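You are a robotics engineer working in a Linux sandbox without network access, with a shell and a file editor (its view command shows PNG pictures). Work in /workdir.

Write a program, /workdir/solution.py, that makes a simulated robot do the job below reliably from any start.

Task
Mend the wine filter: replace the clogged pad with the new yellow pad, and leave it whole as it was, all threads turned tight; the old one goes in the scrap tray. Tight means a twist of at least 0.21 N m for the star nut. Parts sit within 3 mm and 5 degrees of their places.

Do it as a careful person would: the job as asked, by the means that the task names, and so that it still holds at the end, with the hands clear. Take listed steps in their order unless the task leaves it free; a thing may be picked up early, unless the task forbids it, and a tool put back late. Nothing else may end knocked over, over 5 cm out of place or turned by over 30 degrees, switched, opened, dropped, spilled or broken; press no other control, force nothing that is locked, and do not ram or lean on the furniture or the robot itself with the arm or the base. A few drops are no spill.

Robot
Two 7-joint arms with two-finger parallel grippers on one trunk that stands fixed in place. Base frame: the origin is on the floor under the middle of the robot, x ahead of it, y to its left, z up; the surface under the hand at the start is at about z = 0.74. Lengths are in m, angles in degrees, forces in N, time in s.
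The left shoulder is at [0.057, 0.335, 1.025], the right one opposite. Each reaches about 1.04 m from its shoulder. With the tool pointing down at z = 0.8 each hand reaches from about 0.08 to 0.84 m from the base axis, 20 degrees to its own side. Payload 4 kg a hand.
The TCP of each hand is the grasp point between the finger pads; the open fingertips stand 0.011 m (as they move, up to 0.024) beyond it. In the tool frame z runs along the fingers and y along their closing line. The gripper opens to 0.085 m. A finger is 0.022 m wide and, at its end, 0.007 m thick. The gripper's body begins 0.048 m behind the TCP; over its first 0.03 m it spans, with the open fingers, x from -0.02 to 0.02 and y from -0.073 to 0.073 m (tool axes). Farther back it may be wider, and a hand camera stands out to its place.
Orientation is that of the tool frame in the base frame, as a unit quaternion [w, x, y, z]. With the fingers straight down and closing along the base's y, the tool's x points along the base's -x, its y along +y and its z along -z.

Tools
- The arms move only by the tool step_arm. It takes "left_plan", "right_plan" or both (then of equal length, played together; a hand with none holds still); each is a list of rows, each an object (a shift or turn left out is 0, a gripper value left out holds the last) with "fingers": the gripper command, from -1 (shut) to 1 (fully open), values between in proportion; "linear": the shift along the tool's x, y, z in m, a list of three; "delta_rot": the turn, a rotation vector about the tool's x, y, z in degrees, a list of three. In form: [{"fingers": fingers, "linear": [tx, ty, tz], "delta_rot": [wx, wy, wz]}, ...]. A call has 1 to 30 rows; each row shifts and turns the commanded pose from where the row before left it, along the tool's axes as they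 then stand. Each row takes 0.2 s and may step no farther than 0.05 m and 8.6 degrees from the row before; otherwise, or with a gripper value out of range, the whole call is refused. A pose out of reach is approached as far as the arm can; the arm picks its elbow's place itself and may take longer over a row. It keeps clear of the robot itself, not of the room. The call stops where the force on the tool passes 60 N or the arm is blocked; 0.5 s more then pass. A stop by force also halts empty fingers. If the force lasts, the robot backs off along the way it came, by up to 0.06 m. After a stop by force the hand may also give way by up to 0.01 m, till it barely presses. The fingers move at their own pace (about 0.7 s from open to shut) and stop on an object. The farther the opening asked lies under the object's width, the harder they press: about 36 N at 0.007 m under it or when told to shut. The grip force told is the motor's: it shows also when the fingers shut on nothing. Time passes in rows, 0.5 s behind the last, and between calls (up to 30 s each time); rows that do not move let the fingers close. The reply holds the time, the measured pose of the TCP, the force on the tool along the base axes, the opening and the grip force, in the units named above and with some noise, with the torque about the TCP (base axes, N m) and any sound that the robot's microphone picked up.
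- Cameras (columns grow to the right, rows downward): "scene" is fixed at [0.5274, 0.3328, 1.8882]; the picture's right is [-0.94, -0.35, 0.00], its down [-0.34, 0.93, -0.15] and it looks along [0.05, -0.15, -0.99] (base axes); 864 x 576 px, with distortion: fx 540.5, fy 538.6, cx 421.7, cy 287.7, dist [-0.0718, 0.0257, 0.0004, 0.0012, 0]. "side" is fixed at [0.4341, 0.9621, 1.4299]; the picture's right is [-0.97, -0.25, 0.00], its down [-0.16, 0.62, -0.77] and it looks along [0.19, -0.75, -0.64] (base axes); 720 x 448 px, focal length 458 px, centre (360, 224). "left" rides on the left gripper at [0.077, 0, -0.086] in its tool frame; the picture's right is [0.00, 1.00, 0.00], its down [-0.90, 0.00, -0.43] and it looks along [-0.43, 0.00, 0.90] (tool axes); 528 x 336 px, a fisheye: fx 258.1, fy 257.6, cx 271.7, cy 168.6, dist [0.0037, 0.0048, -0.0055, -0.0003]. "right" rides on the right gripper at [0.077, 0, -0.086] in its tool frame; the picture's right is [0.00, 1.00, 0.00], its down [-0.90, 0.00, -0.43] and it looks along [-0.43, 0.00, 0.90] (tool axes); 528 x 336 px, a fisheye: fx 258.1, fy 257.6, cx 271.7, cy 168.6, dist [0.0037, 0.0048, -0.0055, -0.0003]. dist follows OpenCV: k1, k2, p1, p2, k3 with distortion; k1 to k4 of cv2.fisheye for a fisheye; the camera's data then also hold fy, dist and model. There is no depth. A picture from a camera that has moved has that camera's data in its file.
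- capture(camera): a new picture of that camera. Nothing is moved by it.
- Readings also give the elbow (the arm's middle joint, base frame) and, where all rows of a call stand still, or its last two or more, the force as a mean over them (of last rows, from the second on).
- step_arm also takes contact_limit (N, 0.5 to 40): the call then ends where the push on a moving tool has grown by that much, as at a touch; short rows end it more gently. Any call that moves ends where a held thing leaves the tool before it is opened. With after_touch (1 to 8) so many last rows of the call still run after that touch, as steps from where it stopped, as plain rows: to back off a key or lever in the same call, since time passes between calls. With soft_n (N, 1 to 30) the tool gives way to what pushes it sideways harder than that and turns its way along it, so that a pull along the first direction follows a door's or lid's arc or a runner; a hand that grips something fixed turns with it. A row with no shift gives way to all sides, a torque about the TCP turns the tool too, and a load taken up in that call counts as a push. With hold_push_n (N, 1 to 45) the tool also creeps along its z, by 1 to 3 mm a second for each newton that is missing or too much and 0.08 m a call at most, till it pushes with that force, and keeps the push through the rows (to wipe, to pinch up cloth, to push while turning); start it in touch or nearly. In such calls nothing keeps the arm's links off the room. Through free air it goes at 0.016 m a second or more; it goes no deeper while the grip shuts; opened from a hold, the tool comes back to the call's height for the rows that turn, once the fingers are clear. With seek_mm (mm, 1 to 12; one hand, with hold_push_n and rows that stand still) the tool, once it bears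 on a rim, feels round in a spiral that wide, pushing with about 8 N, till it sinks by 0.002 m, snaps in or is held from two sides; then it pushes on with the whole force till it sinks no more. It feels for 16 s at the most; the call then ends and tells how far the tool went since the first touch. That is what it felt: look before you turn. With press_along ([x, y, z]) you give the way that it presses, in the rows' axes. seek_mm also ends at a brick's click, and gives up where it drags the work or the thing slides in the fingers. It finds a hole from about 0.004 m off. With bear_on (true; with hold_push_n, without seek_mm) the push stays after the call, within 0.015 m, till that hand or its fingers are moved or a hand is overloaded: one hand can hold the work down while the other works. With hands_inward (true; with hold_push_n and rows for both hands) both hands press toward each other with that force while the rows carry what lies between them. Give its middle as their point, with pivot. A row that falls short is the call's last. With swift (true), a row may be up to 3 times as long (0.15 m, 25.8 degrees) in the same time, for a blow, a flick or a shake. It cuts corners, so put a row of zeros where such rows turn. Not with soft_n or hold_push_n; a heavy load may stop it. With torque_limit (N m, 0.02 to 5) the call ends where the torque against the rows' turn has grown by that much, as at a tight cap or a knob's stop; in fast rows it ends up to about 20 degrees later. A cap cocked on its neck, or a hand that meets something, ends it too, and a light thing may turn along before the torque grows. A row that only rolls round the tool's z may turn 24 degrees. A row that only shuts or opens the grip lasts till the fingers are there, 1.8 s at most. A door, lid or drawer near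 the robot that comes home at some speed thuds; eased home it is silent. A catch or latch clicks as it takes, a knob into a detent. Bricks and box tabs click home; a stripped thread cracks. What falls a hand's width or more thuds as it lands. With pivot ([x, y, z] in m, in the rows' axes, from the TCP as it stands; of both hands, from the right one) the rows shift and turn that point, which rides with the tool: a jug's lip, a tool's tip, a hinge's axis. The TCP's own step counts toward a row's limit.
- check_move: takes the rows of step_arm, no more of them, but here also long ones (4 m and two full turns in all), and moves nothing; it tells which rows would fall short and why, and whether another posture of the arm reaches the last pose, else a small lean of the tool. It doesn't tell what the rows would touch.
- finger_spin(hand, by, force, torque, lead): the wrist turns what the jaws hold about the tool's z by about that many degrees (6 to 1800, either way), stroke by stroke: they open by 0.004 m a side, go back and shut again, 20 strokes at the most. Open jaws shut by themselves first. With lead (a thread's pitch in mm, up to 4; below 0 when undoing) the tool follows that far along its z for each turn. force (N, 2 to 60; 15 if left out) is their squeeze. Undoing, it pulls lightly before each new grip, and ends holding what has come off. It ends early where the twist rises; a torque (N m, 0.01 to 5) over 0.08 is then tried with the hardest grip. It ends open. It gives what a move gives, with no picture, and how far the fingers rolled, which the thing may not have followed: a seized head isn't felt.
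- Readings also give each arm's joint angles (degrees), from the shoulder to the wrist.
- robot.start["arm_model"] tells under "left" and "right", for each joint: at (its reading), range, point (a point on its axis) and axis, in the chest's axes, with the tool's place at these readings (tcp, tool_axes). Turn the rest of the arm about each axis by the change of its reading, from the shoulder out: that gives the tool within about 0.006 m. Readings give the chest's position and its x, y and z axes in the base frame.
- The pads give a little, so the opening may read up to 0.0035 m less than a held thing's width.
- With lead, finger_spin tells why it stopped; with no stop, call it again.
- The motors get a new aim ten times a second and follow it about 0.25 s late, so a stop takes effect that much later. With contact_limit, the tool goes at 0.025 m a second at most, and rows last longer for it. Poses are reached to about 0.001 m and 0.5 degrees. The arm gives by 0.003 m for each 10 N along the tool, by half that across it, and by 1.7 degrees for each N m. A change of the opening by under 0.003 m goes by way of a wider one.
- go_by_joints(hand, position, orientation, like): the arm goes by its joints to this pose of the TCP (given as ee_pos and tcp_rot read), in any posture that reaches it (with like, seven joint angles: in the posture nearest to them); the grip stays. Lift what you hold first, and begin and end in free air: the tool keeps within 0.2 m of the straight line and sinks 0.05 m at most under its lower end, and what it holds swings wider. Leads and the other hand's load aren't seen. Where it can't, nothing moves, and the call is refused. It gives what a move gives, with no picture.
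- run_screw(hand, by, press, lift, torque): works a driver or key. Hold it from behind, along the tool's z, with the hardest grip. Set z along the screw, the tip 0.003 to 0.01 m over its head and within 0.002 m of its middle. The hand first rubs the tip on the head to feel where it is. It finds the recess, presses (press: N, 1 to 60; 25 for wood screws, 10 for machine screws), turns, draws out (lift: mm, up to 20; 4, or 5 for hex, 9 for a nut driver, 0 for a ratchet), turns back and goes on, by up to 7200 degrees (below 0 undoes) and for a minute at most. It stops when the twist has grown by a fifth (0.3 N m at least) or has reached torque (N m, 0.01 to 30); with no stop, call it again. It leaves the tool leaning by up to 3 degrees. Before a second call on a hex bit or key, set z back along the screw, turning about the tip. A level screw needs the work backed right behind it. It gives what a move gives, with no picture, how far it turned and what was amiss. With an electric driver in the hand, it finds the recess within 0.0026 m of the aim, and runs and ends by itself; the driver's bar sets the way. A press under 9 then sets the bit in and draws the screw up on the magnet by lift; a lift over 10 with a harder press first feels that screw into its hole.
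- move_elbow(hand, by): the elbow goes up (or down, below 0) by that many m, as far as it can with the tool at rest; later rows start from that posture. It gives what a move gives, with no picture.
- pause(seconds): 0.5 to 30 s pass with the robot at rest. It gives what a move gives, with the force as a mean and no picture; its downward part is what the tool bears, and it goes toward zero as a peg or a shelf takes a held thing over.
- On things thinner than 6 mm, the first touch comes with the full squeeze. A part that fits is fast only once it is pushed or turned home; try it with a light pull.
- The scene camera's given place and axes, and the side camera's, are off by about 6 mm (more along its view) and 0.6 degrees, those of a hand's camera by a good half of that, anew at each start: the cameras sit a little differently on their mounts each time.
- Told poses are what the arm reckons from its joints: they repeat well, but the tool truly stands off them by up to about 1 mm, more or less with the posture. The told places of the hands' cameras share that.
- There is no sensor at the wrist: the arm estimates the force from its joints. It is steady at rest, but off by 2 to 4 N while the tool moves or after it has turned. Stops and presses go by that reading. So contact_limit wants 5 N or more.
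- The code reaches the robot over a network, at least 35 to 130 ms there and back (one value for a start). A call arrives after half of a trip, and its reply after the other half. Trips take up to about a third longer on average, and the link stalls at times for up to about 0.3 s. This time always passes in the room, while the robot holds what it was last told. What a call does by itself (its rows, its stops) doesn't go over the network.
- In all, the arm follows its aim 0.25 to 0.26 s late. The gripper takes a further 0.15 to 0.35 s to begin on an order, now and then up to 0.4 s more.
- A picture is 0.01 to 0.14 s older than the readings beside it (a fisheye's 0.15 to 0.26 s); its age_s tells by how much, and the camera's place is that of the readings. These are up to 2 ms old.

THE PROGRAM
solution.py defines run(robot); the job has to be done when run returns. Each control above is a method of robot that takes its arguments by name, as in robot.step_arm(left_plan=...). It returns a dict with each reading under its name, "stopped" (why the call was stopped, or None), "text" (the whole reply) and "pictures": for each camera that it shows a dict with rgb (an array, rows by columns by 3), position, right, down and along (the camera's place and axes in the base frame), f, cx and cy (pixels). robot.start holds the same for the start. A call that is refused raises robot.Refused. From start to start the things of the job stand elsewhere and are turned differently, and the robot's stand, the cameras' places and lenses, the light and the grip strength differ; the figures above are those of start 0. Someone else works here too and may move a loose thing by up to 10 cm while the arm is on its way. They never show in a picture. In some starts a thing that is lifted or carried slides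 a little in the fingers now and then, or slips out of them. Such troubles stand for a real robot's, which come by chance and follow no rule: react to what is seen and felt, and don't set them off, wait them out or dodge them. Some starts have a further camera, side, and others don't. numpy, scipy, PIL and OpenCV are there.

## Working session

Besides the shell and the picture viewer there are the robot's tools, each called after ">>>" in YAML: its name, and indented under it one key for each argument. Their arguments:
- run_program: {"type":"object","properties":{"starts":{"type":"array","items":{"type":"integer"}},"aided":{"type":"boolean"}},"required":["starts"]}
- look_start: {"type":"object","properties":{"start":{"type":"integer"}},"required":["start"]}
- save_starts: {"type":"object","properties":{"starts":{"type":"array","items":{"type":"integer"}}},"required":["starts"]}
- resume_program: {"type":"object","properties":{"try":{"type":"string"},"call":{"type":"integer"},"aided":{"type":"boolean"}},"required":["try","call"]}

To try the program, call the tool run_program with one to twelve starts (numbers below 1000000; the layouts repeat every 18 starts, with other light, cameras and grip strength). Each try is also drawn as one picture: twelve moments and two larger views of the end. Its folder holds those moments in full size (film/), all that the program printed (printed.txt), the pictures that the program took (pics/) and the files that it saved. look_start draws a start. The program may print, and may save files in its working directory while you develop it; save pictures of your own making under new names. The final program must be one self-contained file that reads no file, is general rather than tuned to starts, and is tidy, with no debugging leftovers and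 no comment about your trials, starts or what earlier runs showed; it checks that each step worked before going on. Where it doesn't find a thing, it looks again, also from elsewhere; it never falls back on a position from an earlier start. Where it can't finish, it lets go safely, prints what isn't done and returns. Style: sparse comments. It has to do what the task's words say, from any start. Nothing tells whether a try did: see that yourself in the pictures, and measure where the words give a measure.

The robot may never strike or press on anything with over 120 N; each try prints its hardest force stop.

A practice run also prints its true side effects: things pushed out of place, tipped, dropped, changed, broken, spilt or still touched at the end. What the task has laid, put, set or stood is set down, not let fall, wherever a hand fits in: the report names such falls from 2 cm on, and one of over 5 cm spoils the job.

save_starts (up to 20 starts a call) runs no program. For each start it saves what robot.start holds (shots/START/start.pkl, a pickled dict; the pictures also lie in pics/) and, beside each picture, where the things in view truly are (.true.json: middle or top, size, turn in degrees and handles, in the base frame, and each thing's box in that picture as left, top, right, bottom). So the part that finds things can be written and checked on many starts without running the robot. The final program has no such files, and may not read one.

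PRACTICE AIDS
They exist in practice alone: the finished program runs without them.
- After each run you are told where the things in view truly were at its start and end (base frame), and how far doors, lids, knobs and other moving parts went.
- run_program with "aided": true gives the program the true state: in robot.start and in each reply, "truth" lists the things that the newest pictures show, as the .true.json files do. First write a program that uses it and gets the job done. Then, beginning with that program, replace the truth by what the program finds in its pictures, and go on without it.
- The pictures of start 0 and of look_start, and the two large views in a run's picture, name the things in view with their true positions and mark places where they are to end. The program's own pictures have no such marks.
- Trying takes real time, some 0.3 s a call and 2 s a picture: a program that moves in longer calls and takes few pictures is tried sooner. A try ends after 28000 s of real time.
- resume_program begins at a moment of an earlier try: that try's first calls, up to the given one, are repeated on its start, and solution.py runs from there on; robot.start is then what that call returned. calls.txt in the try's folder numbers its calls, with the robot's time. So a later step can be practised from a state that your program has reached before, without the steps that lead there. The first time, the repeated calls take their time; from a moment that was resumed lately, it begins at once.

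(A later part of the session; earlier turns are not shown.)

>>> run_program:
  starts: [20,4,36,37,39,41,43,46,48,49,50,53]
  aided: true

```text
start 20: the program ran to its end; ended at 300 s after 131 calls; force stops 0; side effects: none; picture: runs/022_start20/film.png
truly, at the start (base frame, m): filter base middle [0.526, 0.166, 0.78], turned -55.0 degrees; yellow pad middle [0.559, 0.486, 0.764], turned -89.0 degrees; red filter plate middle [0.537, 0.174, 0.786], turned -55.0 degrees; white pad middle [0.537, 0.174, 0.794], turned -55.0 degrees; filter head middle [0.537, 0.174, 0.832], turned -55.0 degrees; star nut middle [0.497, 0.231, 0.821], turned -55.0 degrees; star nut middle [0.578, 0.117, 0.821], turned -55.0 degrees; clogged pad middle [0.537, 0.174, 0.778], turned -55.0 degrees; scrap top [0.572, -0.156, 0.744], turned -69.0 degrees; scrap tray middle [0.572, -0.156, 0.751], turned -69.0 degrees
truly, at the end (base frame, m): filter base middle [0.526, 0.166, 0.78], turned -55.0 degrees; yellow pad middle [0.559, 0.486, 0.764], turned -89.0 degrees; red filter plate middle [0.537, 0.174, 0.786], turned -55.0 degrees; white pad middle [0.537, 0.174, 0.794], turned -55.0 degrees; filter head middle [0.537, 0.174, 0.832], turned -55.0 degrees; star nut middle [0.415, 0.292, 0.753], turned 5.0 degrees; star nut middle [0.641, -0.013, 0.753], turned 8.0 degrees; clogged pad middle [0.537, 0.174, 0.778], turned -55.0 degrees; scrap top [0.572, -0.156, 0.744], turned -69.0 degrees; muslin middle [0.35, -0.533, 0.759], its own corners [[0.255, -0.573, 0.741], [0.298, -0.5, 0.741], [0.403, -0.509, 0.741], [0.344, -0.604, 0.742]], 23% lying open; blue glass cloth middle [0.525, -0.557, 0.76], its own corners [[0.523, -0.56, 0.741], [0.569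, -0.44, 0.758], [0.577, -0.485, 0.771], [0.427, -0.613, 0.741]], 22% lying open; pad board middle [0.634, 0.488, 0.751], turned -89.0 degrees
drop second star nut (635.5 40.1 773.5|124.75 t0.1)
Starting the step again: the second star nut has slipped.
FAILED 2 take off the second nut Trouble('the hand cannot get where it is needed')

start 4: the program ran to its end; ended at 1332 s after 867 calls; force stops 0; side effects: none; picture: runs/022_start4/film.png
truly, at the start (base frame, m): filter base middle [0.645, 0.164, 0.78], turned -121.0 degrees; yellow pad middle [0.575, 0.457, 0.764], turned -80.0 degrees; red filter plate middle [0.657, 0.157, 0.786], turned -121.0 degrees; white pad middle [0.657, 0.157, 0.794], turned -121.0 degrees; filter head middle [0.657, 0.157, 0.832], turned -121.0 degrees; star nut middle [0.693, 0.217, 0.821], turned -121.0 degrees; star nut middle [0.62, 0.098, 0.821], turned -121.0 degrees; clogged pad middle [0.657, 0.157, 0.778], turned -121.0 degrees; scrap top [0.584, -0.141, 0.744], turned -97.0 degrees; pad board middle [0.649, 0.469, 0.751], turned -80.0 degrees; scrap tray middle [0.584, -0.141, 0.751], turned -97.0 degrees
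truly, at the end (base frame, m): filter base middle [0.646, 0.165, 0.78], turned -121.0 degrees; yellow pad middle [0.658, 0.157, 0.778], turned -121.0 degrees; red filter plate middle [0.657, 0.156, 0.786], turned -122.0 degrees; white pad middle [0.658, 0.157, 0.794], turned -121.0 degrees; filter head middle [0.657, 0.156, 0.832], turned -122.0 degrees; star nut middle [0.694, 0.217, 0.821], turned -166.0 degrees; star nut middle [0.621, 0.098, 0.821], turned 65.0 degrees; clogged pad middle [0.586, -0.141, 0.746], turned -97.0 degrees; scrap top [0.584, -0.142, 0.744], turned -97.0 degrees; muslin middle [0.4, -0.533, 0.759], its own corners [[0.305, -0.573, 0.741], [0.348, -0.5, 0.741], [0.453, -0.509, 0.741], [0.394, -0.604, 0.742]], 23% lying open; blue glass cloth middle [0.575, -0.557, 0.76], its own corners [[0.573, -0.56, 0.741], [0.619, -0.44, 0.758], [0.627, -0.485, 0.771], [0.477, -0.613, 0.741]], 22% lying open; pad board middle [0.649, 0.469, 0.751], turned -80.0 degrees
drop first star nut (658.7 225.3 835.7|-102.05 t0.6)
Starting the step again: the first star nut has slipped.
drop red plate (352.3 -11.5 830.5|89.77 t0.2)
Starting the step again: the red plate has slipped.
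drop red plate (602.9 175.0 834.2|58.42 t0.2)
Starting the step again: the red plate has slipped.
drop first star nut (679.7 193.3 872.0|175.19 t0.5)
Starting the step again: the first star nut has slipped.
drop second star nut (645.7 137.7 895.3|-116.98 t0.1)
Starting the step again: the second star nut has slipped.
drop second star nut (657.1 154.6 917.3|66.24 t0.4)
Starting the step again: the second star nut has slipped.
END 2448.010496377945

start 36: the program ran to its end; ended at 1044 s after 650 calls; force stops 0; side effects: none; picture: runs/022_start36/film.png
truly, at the start (base frame, m): filter base middle [0.699, 0.195, 0.78], turned -96.0 degrees; yellow pad middle [0.581, 0.49, 0.764], turned -87.0 degrees; red filter plate middle [0.712, 0.194, 0.786], turned -96.0 degrees; white pad middle [0.712, 0.194, 0.794], turned -96.0 degrees; filter head middle [0.712, 0.194, 0.832], turned -96.0 degrees; star nut middle [0.719, 0.263, 0.821], turned -96.0 degrees; star nut middle [0.706, 0.124, 0.821], turned -96.0 degrees; clogged pad middle [0.712, 0.194, 0.778], turned -96.0 degrees; scrap top [0.625, -0.158, 0.744], turned -98.0 degrees; scrap tray middle [0.625, -0.158, 0.751], turned -98.0 degrees; pad board middle [0.656, 0.495, 0.751], turned -87.0 degrees
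truly, at the end (base frame, m): filter base middle [0.699, 0.195, 0.78], turned -96.0 degrees; yellow pad middle [0.713, 0.194, 0.778], turned -96.0 degrees; red filter plate middle [0.713, 0.194, 0.786], turned -96.0 degrees; white pad middle [0.713, 0.193, 0.794], turned -96.0 degrees; filter head middle [0.714, 0.194, 0.832], turned -96.0 degrees; star nut middle [0.72, 0.263, 0.821], turned -15.0 degrees; star nut middle [0.614, 0.12, 0.754], turned -131.0 degrees; clogged pad middle [0.617, -0.155, 0.746], turned -98.0 degrees; scrap top [0.625, -0.158, 0.744], turned -98.0 degrees; muslin middle [0.4, -0.533, 0.759], its own corners [[0.305, -0.573, 0.741], [0.348, -0.5, 0.741], [0.453, -0.508, 0.741], [0.394, -0.604, 0.742]], 23% lying open; blue glass cloth middle [0.576, -0.557, 0.76], its own corners [[0.573, -0.56, 0.741], [0.62, -0.44, 0.758], [0.628, -0.485, 0.771], [0.477, -0.613, 0.741]], 22% lying open; pad board middle [0.656, 0.495, 0.751], turned -87.0 degrees
drop first star nut (646.9 262.6 832.6|-151.51 t0.4)
Starting the step again: the first star nut has slipped.
drop first star nut (581.0 316.9 827.9|102.68 t16.5)
Starting the step again: the first star nut has slipped.
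drop red plate (462.4 -90.9 770.4|89.85 t0.3)
Starting the step again: the red plate has slipped.
drop white pad (654.6 186.1 833.1|84.60 t0.3)
Starting the step again: the white pad has slipped.
Starting the step again: the filter head has slipped.
drop second star nut (594.9 139.4 859.9|86.65 t1.0)
Starting the step again: the second star nut has slipped.
FAILED 12 screw on the second nut Trouble('the second star nut cannot be picked up')

start 37: the program ran to its end; ended at 1105 s after 649 calls; force stops 0; side effects: none; picture: runs/022_start37/film.png
truly, at the start (base frame, m): filter base middle [0.642, 0.094, 0.78], turned -99.0 degrees; yellow pad middle [0.513, 0.386, 0.764], turned -99.0 degrees; red filter plate middle [0.655, 0.092, 0.786], turned -99.0 degrees; white pad middle [0.655, 0.092, 0.794], turned -99.0 degrees; filter head middle [0.655, 0.092, 0.832], turned -99.0 degrees; star nut middle [0.666, 0.161, 0.821], turned -99.0 degrees; star nut middle [0.645, 0.022, 0.821], turned -99.0 degrees; clogged pad middle [0.655, 0.092, 0.778], turned -99.0 degrees; scrap top [0.571, -0.205, 0.744], turned -92.0 degrees; scrap tray middle [0.571, -0.205, 0.751], turned -92.0 degrees; pad board middle [0.587, 0.374, 0.751], turned -99.0 degrees
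truly, at the end (base frame, m): filter base middle [0.642, 0.094, 0.78], turned -98.0 degrees; yellow pad middle [0.654, 0.091, 0.778], turned -98.0 degrees; red filter plate middle [0.655, 0.091, 0.786], turned -98.0 degrees; white pad middle [0.654, 0.091, 0.794], turned -99.0 degrees; filter head middle [0.655, 0.091, 0.832], turned -98.0 degrees; star nut middle [0.666, 0.161, 0.821], turned 175.0 degrees; star nut middle [0.645, 0.023, 0.821], turned 29.0 degrees; clogged pad middle [0.574, -0.203, 0.746], turned -92.0 degrees; scrap top [0.572, -0.206, 0.744], turned -92.0 degrees; muslin middle [0.35, -0.633, 0.759], its own corners [[0.255, -0.673, 0.741], [0.298, -0.6, 0.741], [0.403, -0.608, 0.741], [0.344, -0.704, 0.742]], 23% lying open; pad board middle [0.587, 0.374, 0.751], turned -99.0 degrees; blue glass cloth middle [0.526, -0.657, 0.76], its own corners [[0.523, -0.66, 0.741], [0.57, -0.54, 0.758], [0.578, -0.585, 0.771], [0.427, -0.713, 0.741]], 22% lying open
drop white pad (647.5 366.0 792.6|81.81 t0.5)
Starting the step again: the white pad has slipped.
drop red plate (412.5 -110.0 770.7|89.95 t0.3)
Starting the step again: the red plate has slipped.
drop white pad (626.7 89.7 832.4|81.68 t0.3)
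Starting the step again: the white pad has slipped.
drop first star nut (656.2 94.2 917.4|90.57 t0.4)
Starting the step again: the first star nut has slipped.
drop first star nut (523.1 143.4 851.5|97.41 t142.1)
Starting the step again: the first star nut has slipped.
drop second star nut (496.8 50.9 829.7|81.85 t0.3)
Starting the step again: the second star nut has slipped.
END 2091.5059628486633

start 39: the program ran to its end; ended at 1060 s after 631 calls; force stops 0; side effects: none; picture: runs/022_start39/film.png
truly, at the start (base frame, m): filter base middle [0.68, 0.15, 0.78], turned -97.0 degrees; yellow pad middle [0.593, 0.457, 0.764], turned -99.0 degrees; red filter plate middle [0.693, 0.148, 0.786], turned -97.0 degrees; white pad middle [0.693, 0.148, 0.794], turned -97.0 degrees; filter head middle [0.693, 0.148, 0.832], turned -97.0 degrees; star nut middle [0.701, 0.218, 0.821], turned -97.0 degrees; star nut middle [0.685, 0.079, 0.821], turned -97.0 degrees; clogged pad middle [0.693, 0.148, 0.778], turned -97.0 degrees; scrap top [0.628, -0.15, 0.744], turned -95.0 degrees; scrap tray middle [0.628, -0.15, 0.751], turned -95.0 degrees
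truly, at the end (base frame, m): filter base middle [0.68, 0.15, 0.78], turned -96.0 degrees; yellow pad middle [0.692, 0.148, 0.778], turned -97.0 degrees; red filter plate middle [0.692, 0.147, 0.786], turned -96.0 degrees; white pad middle [0.694, 0.147, 0.794], turned -96.0 degrees; filter head middle [0.694, 0.148, 0.832], turned -96.0 degrees; star nut middle [0.701, 0.218, 0.821], turned 44.0 degrees; star nut middle [0.686, 0.19, 0.822], turned 144.0 degrees; clogged pad middle [0.631, -0.152, 0.746], turned -95.0 degrees; scrap top [0.629, -0.153, 0.744], turned -95.0 degrees; muslin middle [0.4, -0.533, 0.759], its own corners [[0.305, -0.573, 0.741], [0.348, -0.5, 0.741], [0.453, -0.508, 0.741], [0.394, -0.604, 0.742]], 23% lying open; blue glass cloth middle [0.576, -0.557, 0.76], its own corners [[0.573, -0.56, 0.741], [0.62, -0.44, 0.758], [0.628, -0.485, 0.771], [0.477, -0.613, 0.741]], 22% lying open; pad board middle [0.668, 0.446, 0.751], turned -99.0 degrees
drop red plate (462.4 -50.2 800.2|90.14 t0.1)
Starting the step again: the red plate has slipped.
Starting the step again: the red plate has slipped.
Starting the step again: the red plate has slipped.
drop first star nut (693.2 147.5 920.5|84.33 t0.1)
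Starting the step again: the first star nut has slipped.
drop first star nut (696.9 182.9 885.8|167.31 t0.8)
Starting the step again: the first star nut has slipped.
drop second star nut (530.2 142.9 841.9|-32.38 t65.1)
Starting the step again: the second star nut has slipped.
drop second star nut (666.6 169.3 902.1|85.00 t0.7)
Starting the step again: the second star nut has slipped.
FAILED 12 screw on the second nut Trouble('the second star nut cannot be made out')

start 41: the program ran to its end; ended at 977 s after 577 calls; force stops 0; side effects: none; picture: runs/022_start41/film.png
truly, at the start (base frame, m): filter base middle [0.644, 0.177, 0.78], turned -112.0 degrees; yellow pad middle [0.609, 0.46, 0.764], turned -87.0 degrees; red filter plate middle [0.656, 0.172, 0.786], turned -112.0 degrees; white pad middle [0.656, 0.172, 0.794], turned -112.0 degrees; filter head middle [0.656, 0.172, 0.832], turned -112.0 degrees; star nut middle [0.682, 0.237, 0.821], turned -112.0 degrees; star nut middle [0.631, 0.107, 0.821], turned -112.0 degrees; clogged pad middle [0.656, 0.172, 0.778], turned -112.0 degrees; scrap top [0.625, -0.166, 0.744], turned -108.0 degrees; scrap tray middle [0.625, -0.166, 0.751], turned -108.0 degrees
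truly, at the end (base frame, m): filter base middle [0.644, 0.177, 0.78], turned -111.0 degrees; yellow pad middle [0.656, 0.171, 0.778], turned -112.0 degrees; red filter plate middle [0.657, 0.171, 0.786], turned -112.0 degrees; white pad middle [0.657, 0.171, 0.794], turned -112.0 degrees; filter head middle [0.657, 0.172, 0.832], turned -111.0 degrees; star nut middle [0.682, 0.237, 0.821], turned -164.0 degrees; star nut middle [0.631, 0.107, 0.821], turned 94.0 degrees; clogged pad middle [0.619, -0.154, 0.746], turned -108.0 degrees; scrap top [0.626, -0.167, 0.744], turned -108.0 degrees; muslin middle [0.4, -0.533, 0.759], its own corners [[0.305, -0.573, 0.741], [0.348, -0.5, 0.741], [0.453, -0.508, 0.741], [0.394, -0.604, 0.742]], 23% lying open; blue glass cloth middle [0.576, -0.557, 0.76], its own corners [[0.573, -0.56, 0.741], [0.62, -0.44, 0.758], [0.628, -0.485, 0.771], [0.477, -0.613, 0.741]], 22% lying open; pad board middle [0.684, 0.464, 0.751], turned -87.0 degrees
drop red plate (411.6 328.1 830.5|87.80 t0.2)
Starting the step again: the red plate has slipped.
drop first star nut (525.6 250.0 798.1|130.56 t0.4)
Starting the step again: the first star nut has slipped.
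drop first star nut (521.2 274.2 831.5|98.26 t23.3)
Starting the step again: the first star nut has slipped.
END 1832.061365365982

start 43: the program ran to its end; ended at 703 s after 458 calls; force stops 0; side effects: none; picture: runs/022_start43/film.png
truly, at the start (base frame, m): filter base middle [0.583, 0.125, 0.78], turned -119.0 degrees; yellow pad middle [0.551, 0.432, 0.764], turned -98.0 degrees; red filter plate middle [0.595, 0.118, 0.786], turned -119.0 degrees; white pad middle [0.595, 0.118, 0.794], turned -119.0 degrees; filter head middle [0.595, 0.118, 0.832], turned -119.0 degrees; star nut middle [0.629, 0.18, 0.821], turned -119.0 degrees; star nut middle [0.562, 0.057, 0.821], turned -119.0 degrees; clogged pad middle [0.595, 0.118, 0.778], turned -119.0 degrees; scrap top [0.549, -0.188, 0.744], turned -87.0 degrees; scrap tray middle [0.549, -0.188, 0.751], turned -87.0 degrees
truly, at the end (base frame, m): filter base middle [0.583, 0.125, 0.78], turned -119.0 degrees; yellow pad middle [0.595, 0.119, 0.778], turned -119.0 degrees; red filter plate middle [0.596, 0.119, 0.786], turned -119.0 degrees; white pad middle [0.596, 0.119, 0.794], turned -119.0 degrees; filter head middle [0.596, 0.119, 0.832], turned -118.0 degrees; star nut middle [0.495, 0.251, 0.753], turned -2.0 degrees; star nut middle [0.456, -0.01, 0.753], turned -59.0 degrees; clogged pad middle [0.552, -0.187, 0.746], turned -87.0 degrees; scrap top [0.55, -0.189, 0.744], turned -87.0 degrees; muslin middle [0.35, -0.583, 0.759], its own corners [[0.255, -0.623, 0.741], [0.298, -0.55, 0.741], [0.403, -0.559, 0.741], [0.344, -0.654, 0.742]], 23% lying open; blue glass cloth middle [0.525, -0.607, 0.76], its own corners [[0.523, -0.61, 0.741], [0.569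, -0.49, 0.758], [0.577, -0.535, 0.771], [0.427, -0.663, 0.741]], 22% lying open; pad board middle [0.625, 0.422, 0.751], turned -98.0 degrees
drop yellow pad (549.7 431.4 809.7|82.19 t0.1)
Starting the step again: the yellow pad has slipped.
drop yellow pad (520.0 213.0 835.5|66.50 t0.3)
Starting the step again: the yellow pad has slipped.
drop white pad (595.8 117.6 834.0|61.66 t0.2)
Starting the step again: the white pad has slipped.
drop white pad (509.9 140.6 833.9|61.34 t0.1)
Starting the step again: the white pad has slipped.
drop first star nut (603.5 133.1 901.9|110.77 t0.4)
Starting the step again: the first star nut has slipped.
drop first star nut (662.4 348.8 853.0|-131.76 t179.2)
Starting the step again: the first star nut has slipped.
FAILED 11 screw on the first nut Trouble('the hand cannot get where it is needed')

start 46: the program ran to its end; ended at 1083 s after 655 calls; force stops 0; side effects: none; picture: runs/022_start46/film.png
truly, at the start (base frame, m): filter base middle [0.693, 0.165, 0.78], turned -93.0 degrees; yellow pad middle [0.578, 0.477, 0.764], turned -102.0 degrees; red filter plate middle [0.706, 0.165, 0.786], turned -93.0 degrees; white pad middle [0.706, 0.165, 0.794], turned -93.0 degrees; filter head middle [0.706, 0.165, 0.832], turned -93.0 degrees; star nut middle [0.71, 0.234, 0.821], turned -93.0 degrees; star nut middle [0.703, 0.095, 0.821], turned -93.0 degrees; clogged pad middle [0.706, 0.165, 0.778], turned -93.0 degrees; scrap top [0.581, -0.154, 0.744], turned -69.0 degrees
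truly, at the end (base frame, m): filter base middle [0.693, 0.165, 0.78], turned -92.0 degrees; yellow pad middle [0.707, 0.164, 0.778], turned -92.0 degrees; red filter plate middle [0.705, 0.164, 0.786], turned -92.0 degrees; white pad middle [0.708, 0.164, 0.794], turned -92.0 degrees; filter head middle [0.707, 0.163, 0.832], turned -92.0 degrees; star nut middle [0.709, 0.234, 0.821], turned 13.0 degrees; star nut middle [0.703, 0.095, 0.821], turned -73.0 degrees; clogged pad middle [0.58, -0.155, 0.746], turned -69.0 degrees; scrap top [0.582, -0.155, 0.744], turned -69.0 degrees; muslin middle [0.4, -0.533, 0.759], its own corners [[0.305, -0.573, 0.741], [0.348, -0.5, 0.741], [0.453, -0.509, 0.741], [0.394, -0.604, 0.742]], 23% lying open; blue glass cloth middle [0.575, -0.557, 0.76], its own corners [[0.573, -0.56, 0.741], [0.619, -0.44, 0.758], [0.627, -0.485, 0.771], [0.477, -0.613, 0.741]], 22% lying open; pad board middle [0.651, 0.461, 0.751], turned -102.0 degrees
drop first star nut (630.1 232.9 833.4|-156.58 t0.4)
Starting the step again: the first star nut has slipped.
drop second star nut (670.6 94.1 834.9|-81.91 t0.3)
Starting the step again: the second star nut has slipped.
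Starting the step again: the filter head has slipped.
Starting the step again: the filter head has slipped.
drop second star nut (702.9 94.9 832.1|-111.30 t0.8)
END 2022.839069366455

start 48: the program ran to its end; ended at 745 s after 485 calls; force stops 0; side effects: none; picture: runs/022_start48/film.png
truly, at the start (base frame, m): filter base middle [0.616, 0.153, 0.78], turned -71.0 degrees; yellow pad middle [0.602, 0.496, 0.764], turned -91.0 degrees; red filter plate middle [0.629, 0.158, 0.786], turned -71.0 degrees; white pad middle [0.629, 0.158, 0.794], turned -71.0 degrees; filter head middle [0.629, 0.158, 0.832], turned -71.0 degrees; star nut middle [0.605, 0.224, 0.821], turned -71.0 degrees; star nut middle [0.652, 0.092, 0.821], turned -71.0 degrees; clogged pad middle [0.629, 0.158, 0.778], turned -71.0 degrees; scrap top [0.616, -0.141, 0.744], turned -102.0 degrees; scrap tray middle [0.616, -0.141, 0.751], turned -102.0 degrees
truly, at the end (base frame, m): filter base middle [0.616, 0.153, 0.78], turned -71.0 degrees; yellow pad middle [0.63, 0.157, 0.778], turned -71.0 degrees; red filter plate middle [0.629, 0.157, 0.786], turned -71.0 degrees; white pad middle [0.595, 0.268, 0.798], turned -77.0 degrees; filter head middle [0.373, 0.159, 0.776], turned -90.0 degrees; star nut middle [0.506, 0.318, 0.753], turned -108.0 degrees; star nut middle [0.505, 0.048, 0.753], turned -71.0 degrees; clogged pad middle [0.618, -0.143, 0.746], turned -102.0 degrees; scrap top [0.617, -0.141, 0.744], turned -102.0 degrees; muslin middle [0.4, -0.533, 0.759], its own corners [[0.305, -0.573, 0.741], [0.348, -0.5, 0.741], [0.453, -0.509, 0.741], [0.394, -0.604, 0.742]], 23% lying open; blue glass cloth middle [0.575, -0.557, 0.76],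 its own corners [[0.573, -0.56, 0.741], [0.619, -0.44, 0.758], [0.627, -0.485, 0.771], [0.477, -0.613, 0.741]], 22% lying open; pad board middle [0.677, 0.495, 0.751], turned -91.0 degrees
drop first star nut (565.9 266.1 834.0|-126.72 t0.2)
Starting the step again: the first star nut has slipped.
drop first star nut (465.6 295.9 847.3|126.48 t112.1)
Starting the step again: the first star nut has slipped.
drop red plate (629.8 158.7 833.3|108.82 t0.4)
Starting the step again: the red plate has slipped.
drop white pad (600.2 255.0 836.1|-76.72 t0.6)
Starting the step again: the white pad has slipped.
FAILED 9 fit the white pad Trouble('the white pad cannot be picked up')

start 49: the program ran to its end; ended at 240 s after 153 calls; force stops 0; side effects: none; picture: runs/022_start49/film.png
truly, at the start (base frame, m): filter base middle [0.615, 0.199, 0.78], turned -86.0 degrees; yellow pad middle [0.593, 0.45, 0.764], turned -87.0 degrees; red filter plate middle [0.628, 0.2, 0.786], turned -86.0 degrees; white pad middle [0.628, 0.2, 0.794], turned -86.0 degrees; filter head middle [0.628, 0.2, 0.832], turned -86.0 degrees; star nut middle [0.624, 0.27, 0.821], turned -86.0 degrees; star nut middle [0.633, 0.13, 0.821], turned -86.0 degrees; clogged pad middle [0.628, 0.2, 0.778], turned -86.0 degrees; scrap top [0.606, -0.16, 0.744], turned -82.0 degrees; scrap tray middle [0.606, -0.16, 0.751], turned -82.0 degrees
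truly, at the end (base frame, m): filter base middle [0.615, 0.199, 0.78], turned -86.0 degrees; yellow pad middle [0.593, 0.45, 0.764], turned -87.0 degrees; red filter plate middle [0.628, 0.2, 0.786], turned -86.0 degrees; white pad middle [0.628, 0.2, 0.794], turned -86.0 degrees; filter head middle [0.628, 0.2, 0.832], turned -86.0 degrees; star nut middle [0.526, 0.27, 0.753], turned -1.0 degrees; star nut middle [0.633, 0.13, 0.821], turned -86.0 degrees; clogged pad middle [0.628, 0.2, 0.778], turned -86.0 degrees; scrap top [0.606, -0.16, 0.744], turned -82.0 degrees; muslin middle [0.4, -0.533, 0.759], its own corners [[0.305, -0.573, 0.741], [0.348, -0.5, 0.741], [0.453, -0.509, 0.741], [0.394, -0.604, 0.742]], 23% lying open; blue glass cloth middle [0.575, -0.557, 0.76], its own corners [[0.573, -0.56, 0.741], [0.619, -0.44, 0.758], [0.627, -0.485, 0.771], [0.477, -0.613, 0.741]], 22% lying open; pad board middle [0.667, 0.453, 0.751], turned -87.0 degrees
drop first star nut (524.9 269.1 835.2|-175.12 t0.6)
Starting the step again: the first star nut has slipped.
FAILED 1 take off the first nut Trouble('the first star nut cannot be picked up')

start 50: the program ran to its end; ended at 1135 s after 676 calls; force stops 0; side effects: none; picture: runs/022_start50/film.png
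truly, at the start (base frame, m): filter base middle [0.629, 0.163, 0.78], turned -52.0 degrees; yellow pad middle [0.572, 0.464, 0.764], turned -83.0 degrees; red filter plate middle [0.64, 0.171, 0.786], turned -52.0 degrees; white pad middle [0.64, 0.171, 0.794], turned -52.0 degrees; filter head middle [0.64, 0.171, 0.832], turned -52.0 degrees; star nut middle [0.597, 0.226, 0.821], turned -52.0 degrees; star nut middle [0.683, 0.116, 0.821], turned -52.0 degrees; clogged pad middle [0.64, 0.171, 0.778], turned -52.0 degrees; scrap top [0.593, -0.147, 0.744], turned -79.0 degrees; scrap tray middle [0.593, -0.147, 0.751], turned -79.0 degrees; pad board middle [0.646, 0.474, 0.751], turned -83.0 degrees
truly, at the end (base frame, m): filter base middle [0.629, 0.163, 0.78], turned -52.0 degrees; yellow pad middle [0.639, 0.17, 0.778], turned -52.0 degrees; red filter plate middle [0.64, 0.17, 0.786], turned -52.0 degrees; white pad middle [0.64, 0.17, 0.794], turned -52.0 degrees; filter head middle [0.64, 0.171, 0.832], turned -52.0 degrees; star nut middle [0.597, 0.226, 0.821], turned 137.0 degrees; star nut middle [0.683, 0.116, 0.821], turned -72.0 degrees; clogged pad middle [0.592, -0.149, 0.746], turned -80.0 degrees; scrap top [0.593, -0.148, 0.744], turned -79.0 degrees; muslin middle [0.4, -0.533, 0.759], its own corners [[0.305, -0.573, 0.741], [0.348, -0.5, 0.741], [0.453, -0.509, 0.741], [0.394, -0.604, 0.742]], 23% lying open; blue glass cloth middle [0.575, -0.557, 0.76], its own corners [[0.573, -0.56, 0.741], [0.619, -0.44, 0.758], [0.627, -0.485, 0.771], [0.477, -0.613, 0.741]], 22% lying open; pad board middle [0.646, 0.474, 0.751], turned -83.0 degrees
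drop filter head (411.9 89.3 830.0|90.21 t0.2)
Starting the step again: the filter head has slipped.
drop red plate (499.3 177.3 833.1|113.64 t0.2)
Starting the step again: the red plate has slipped.
drop first star nut (477.4 302.7 885.5|70.49 t90.1)
Starting the step again: the first star nut has slipped.
drop second star nut (657.4 149.2 888.1|177.04 t0.5)
Starting the step again: the second star nut has slipped.
drop second star nut (577.9 50.3 869.6|82.55 t0.2)
Starting the step again: the second star nut has slipped.
END 2005.2722082138062

start 53: the program ran to its end; ended at 529 s after 311 calls; force stops 0; side effects: none; picture: runs/022_start53/film.png
truly, at the start (base frame, m): filter base middle [0.514, 0.14, 0.78], turned -103.0 degrees; yellow pad middle [0.536, 0.455, 0.764], turned -97.0 degrees; red filter plate middle [0.527, 0.137, 0.786], turned -103.0 degrees; white pad middle [0.527, 0.137, 0.794], turned -103.0 degrees; filter head middle [0.527, 0.137, 0.832], turned -103.0 degrees; star nut middle [0.543, 0.205, 0.821], turned -103.0 degrees; star nut middle [0.511, 0.069, 0.821], turned -103.0 degrees; clogged pad middle [0.527, 0.137, 0.778], turned -103.0 degrees; scrap top [0.556, -0.183, 0.744], turned -86.0 degrees; pad board middle [0.61, 0.446, 0.751], turned -97.0 degrees; scrap tray middle [0.556, -0.183, 0.751], turned -86.0 degrees
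truly, at the end (base frame, m): filter base middle [0.514, 0.14, 0.78], turned -103.0 degrees; yellow pad middle [0.528, 0.137, 0.778], turned -103.0 degrees; red filter plate middle [0.528, 0.137, 0.786], turned 77.0 degrees; white pad middle [0.438, 0.146, 0.77], turned -103.0 degrees; filter head middle [0.362, 0.419, 0.776], turned -89.0 degrees; star nut middle [0.395, 0.24, 0.753], turned -43.0 degrees; star nut middle [0.423, -0.02, 0.753], turned -47.0 degrees; clogged pad middle [0.555, -0.182, 0.746], turned -86.0 degrees; scrap top [0.557, -0.184, 0.744], turned -86.0 degrees; muslin middle [0.35, -0.583, 0.759], its own corners [[0.255, -0.623, 0.741], [0.298, -0.55, 0.741], [0.403, -0.558, 0.741], [0.344, -0.654, 0.742]], 23% lying open; blue glass cloth middle [0.526, -0.607, 0.76], its own corners [[0.523, -0.61, 0.741], [0.57, -0.49, 0.758], [0.578, -0.535, 0.771], [0.427, -0.663, 0.741]], 22% lying open; pad board middle [0.61, 0.446, 0.751], turned -97.0 degrees
drop red plate (472.1 2.6 830.6|81.35 t0.3)
Starting the step again: the red plate has slipped.
drop white pad (440.4 136.3 836.1|76.35 t0.3)
Starting the step again: the white pad has slipped.
FAILED 9 fit the white pad Trouble('the hand cannot get where it is needed')
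```

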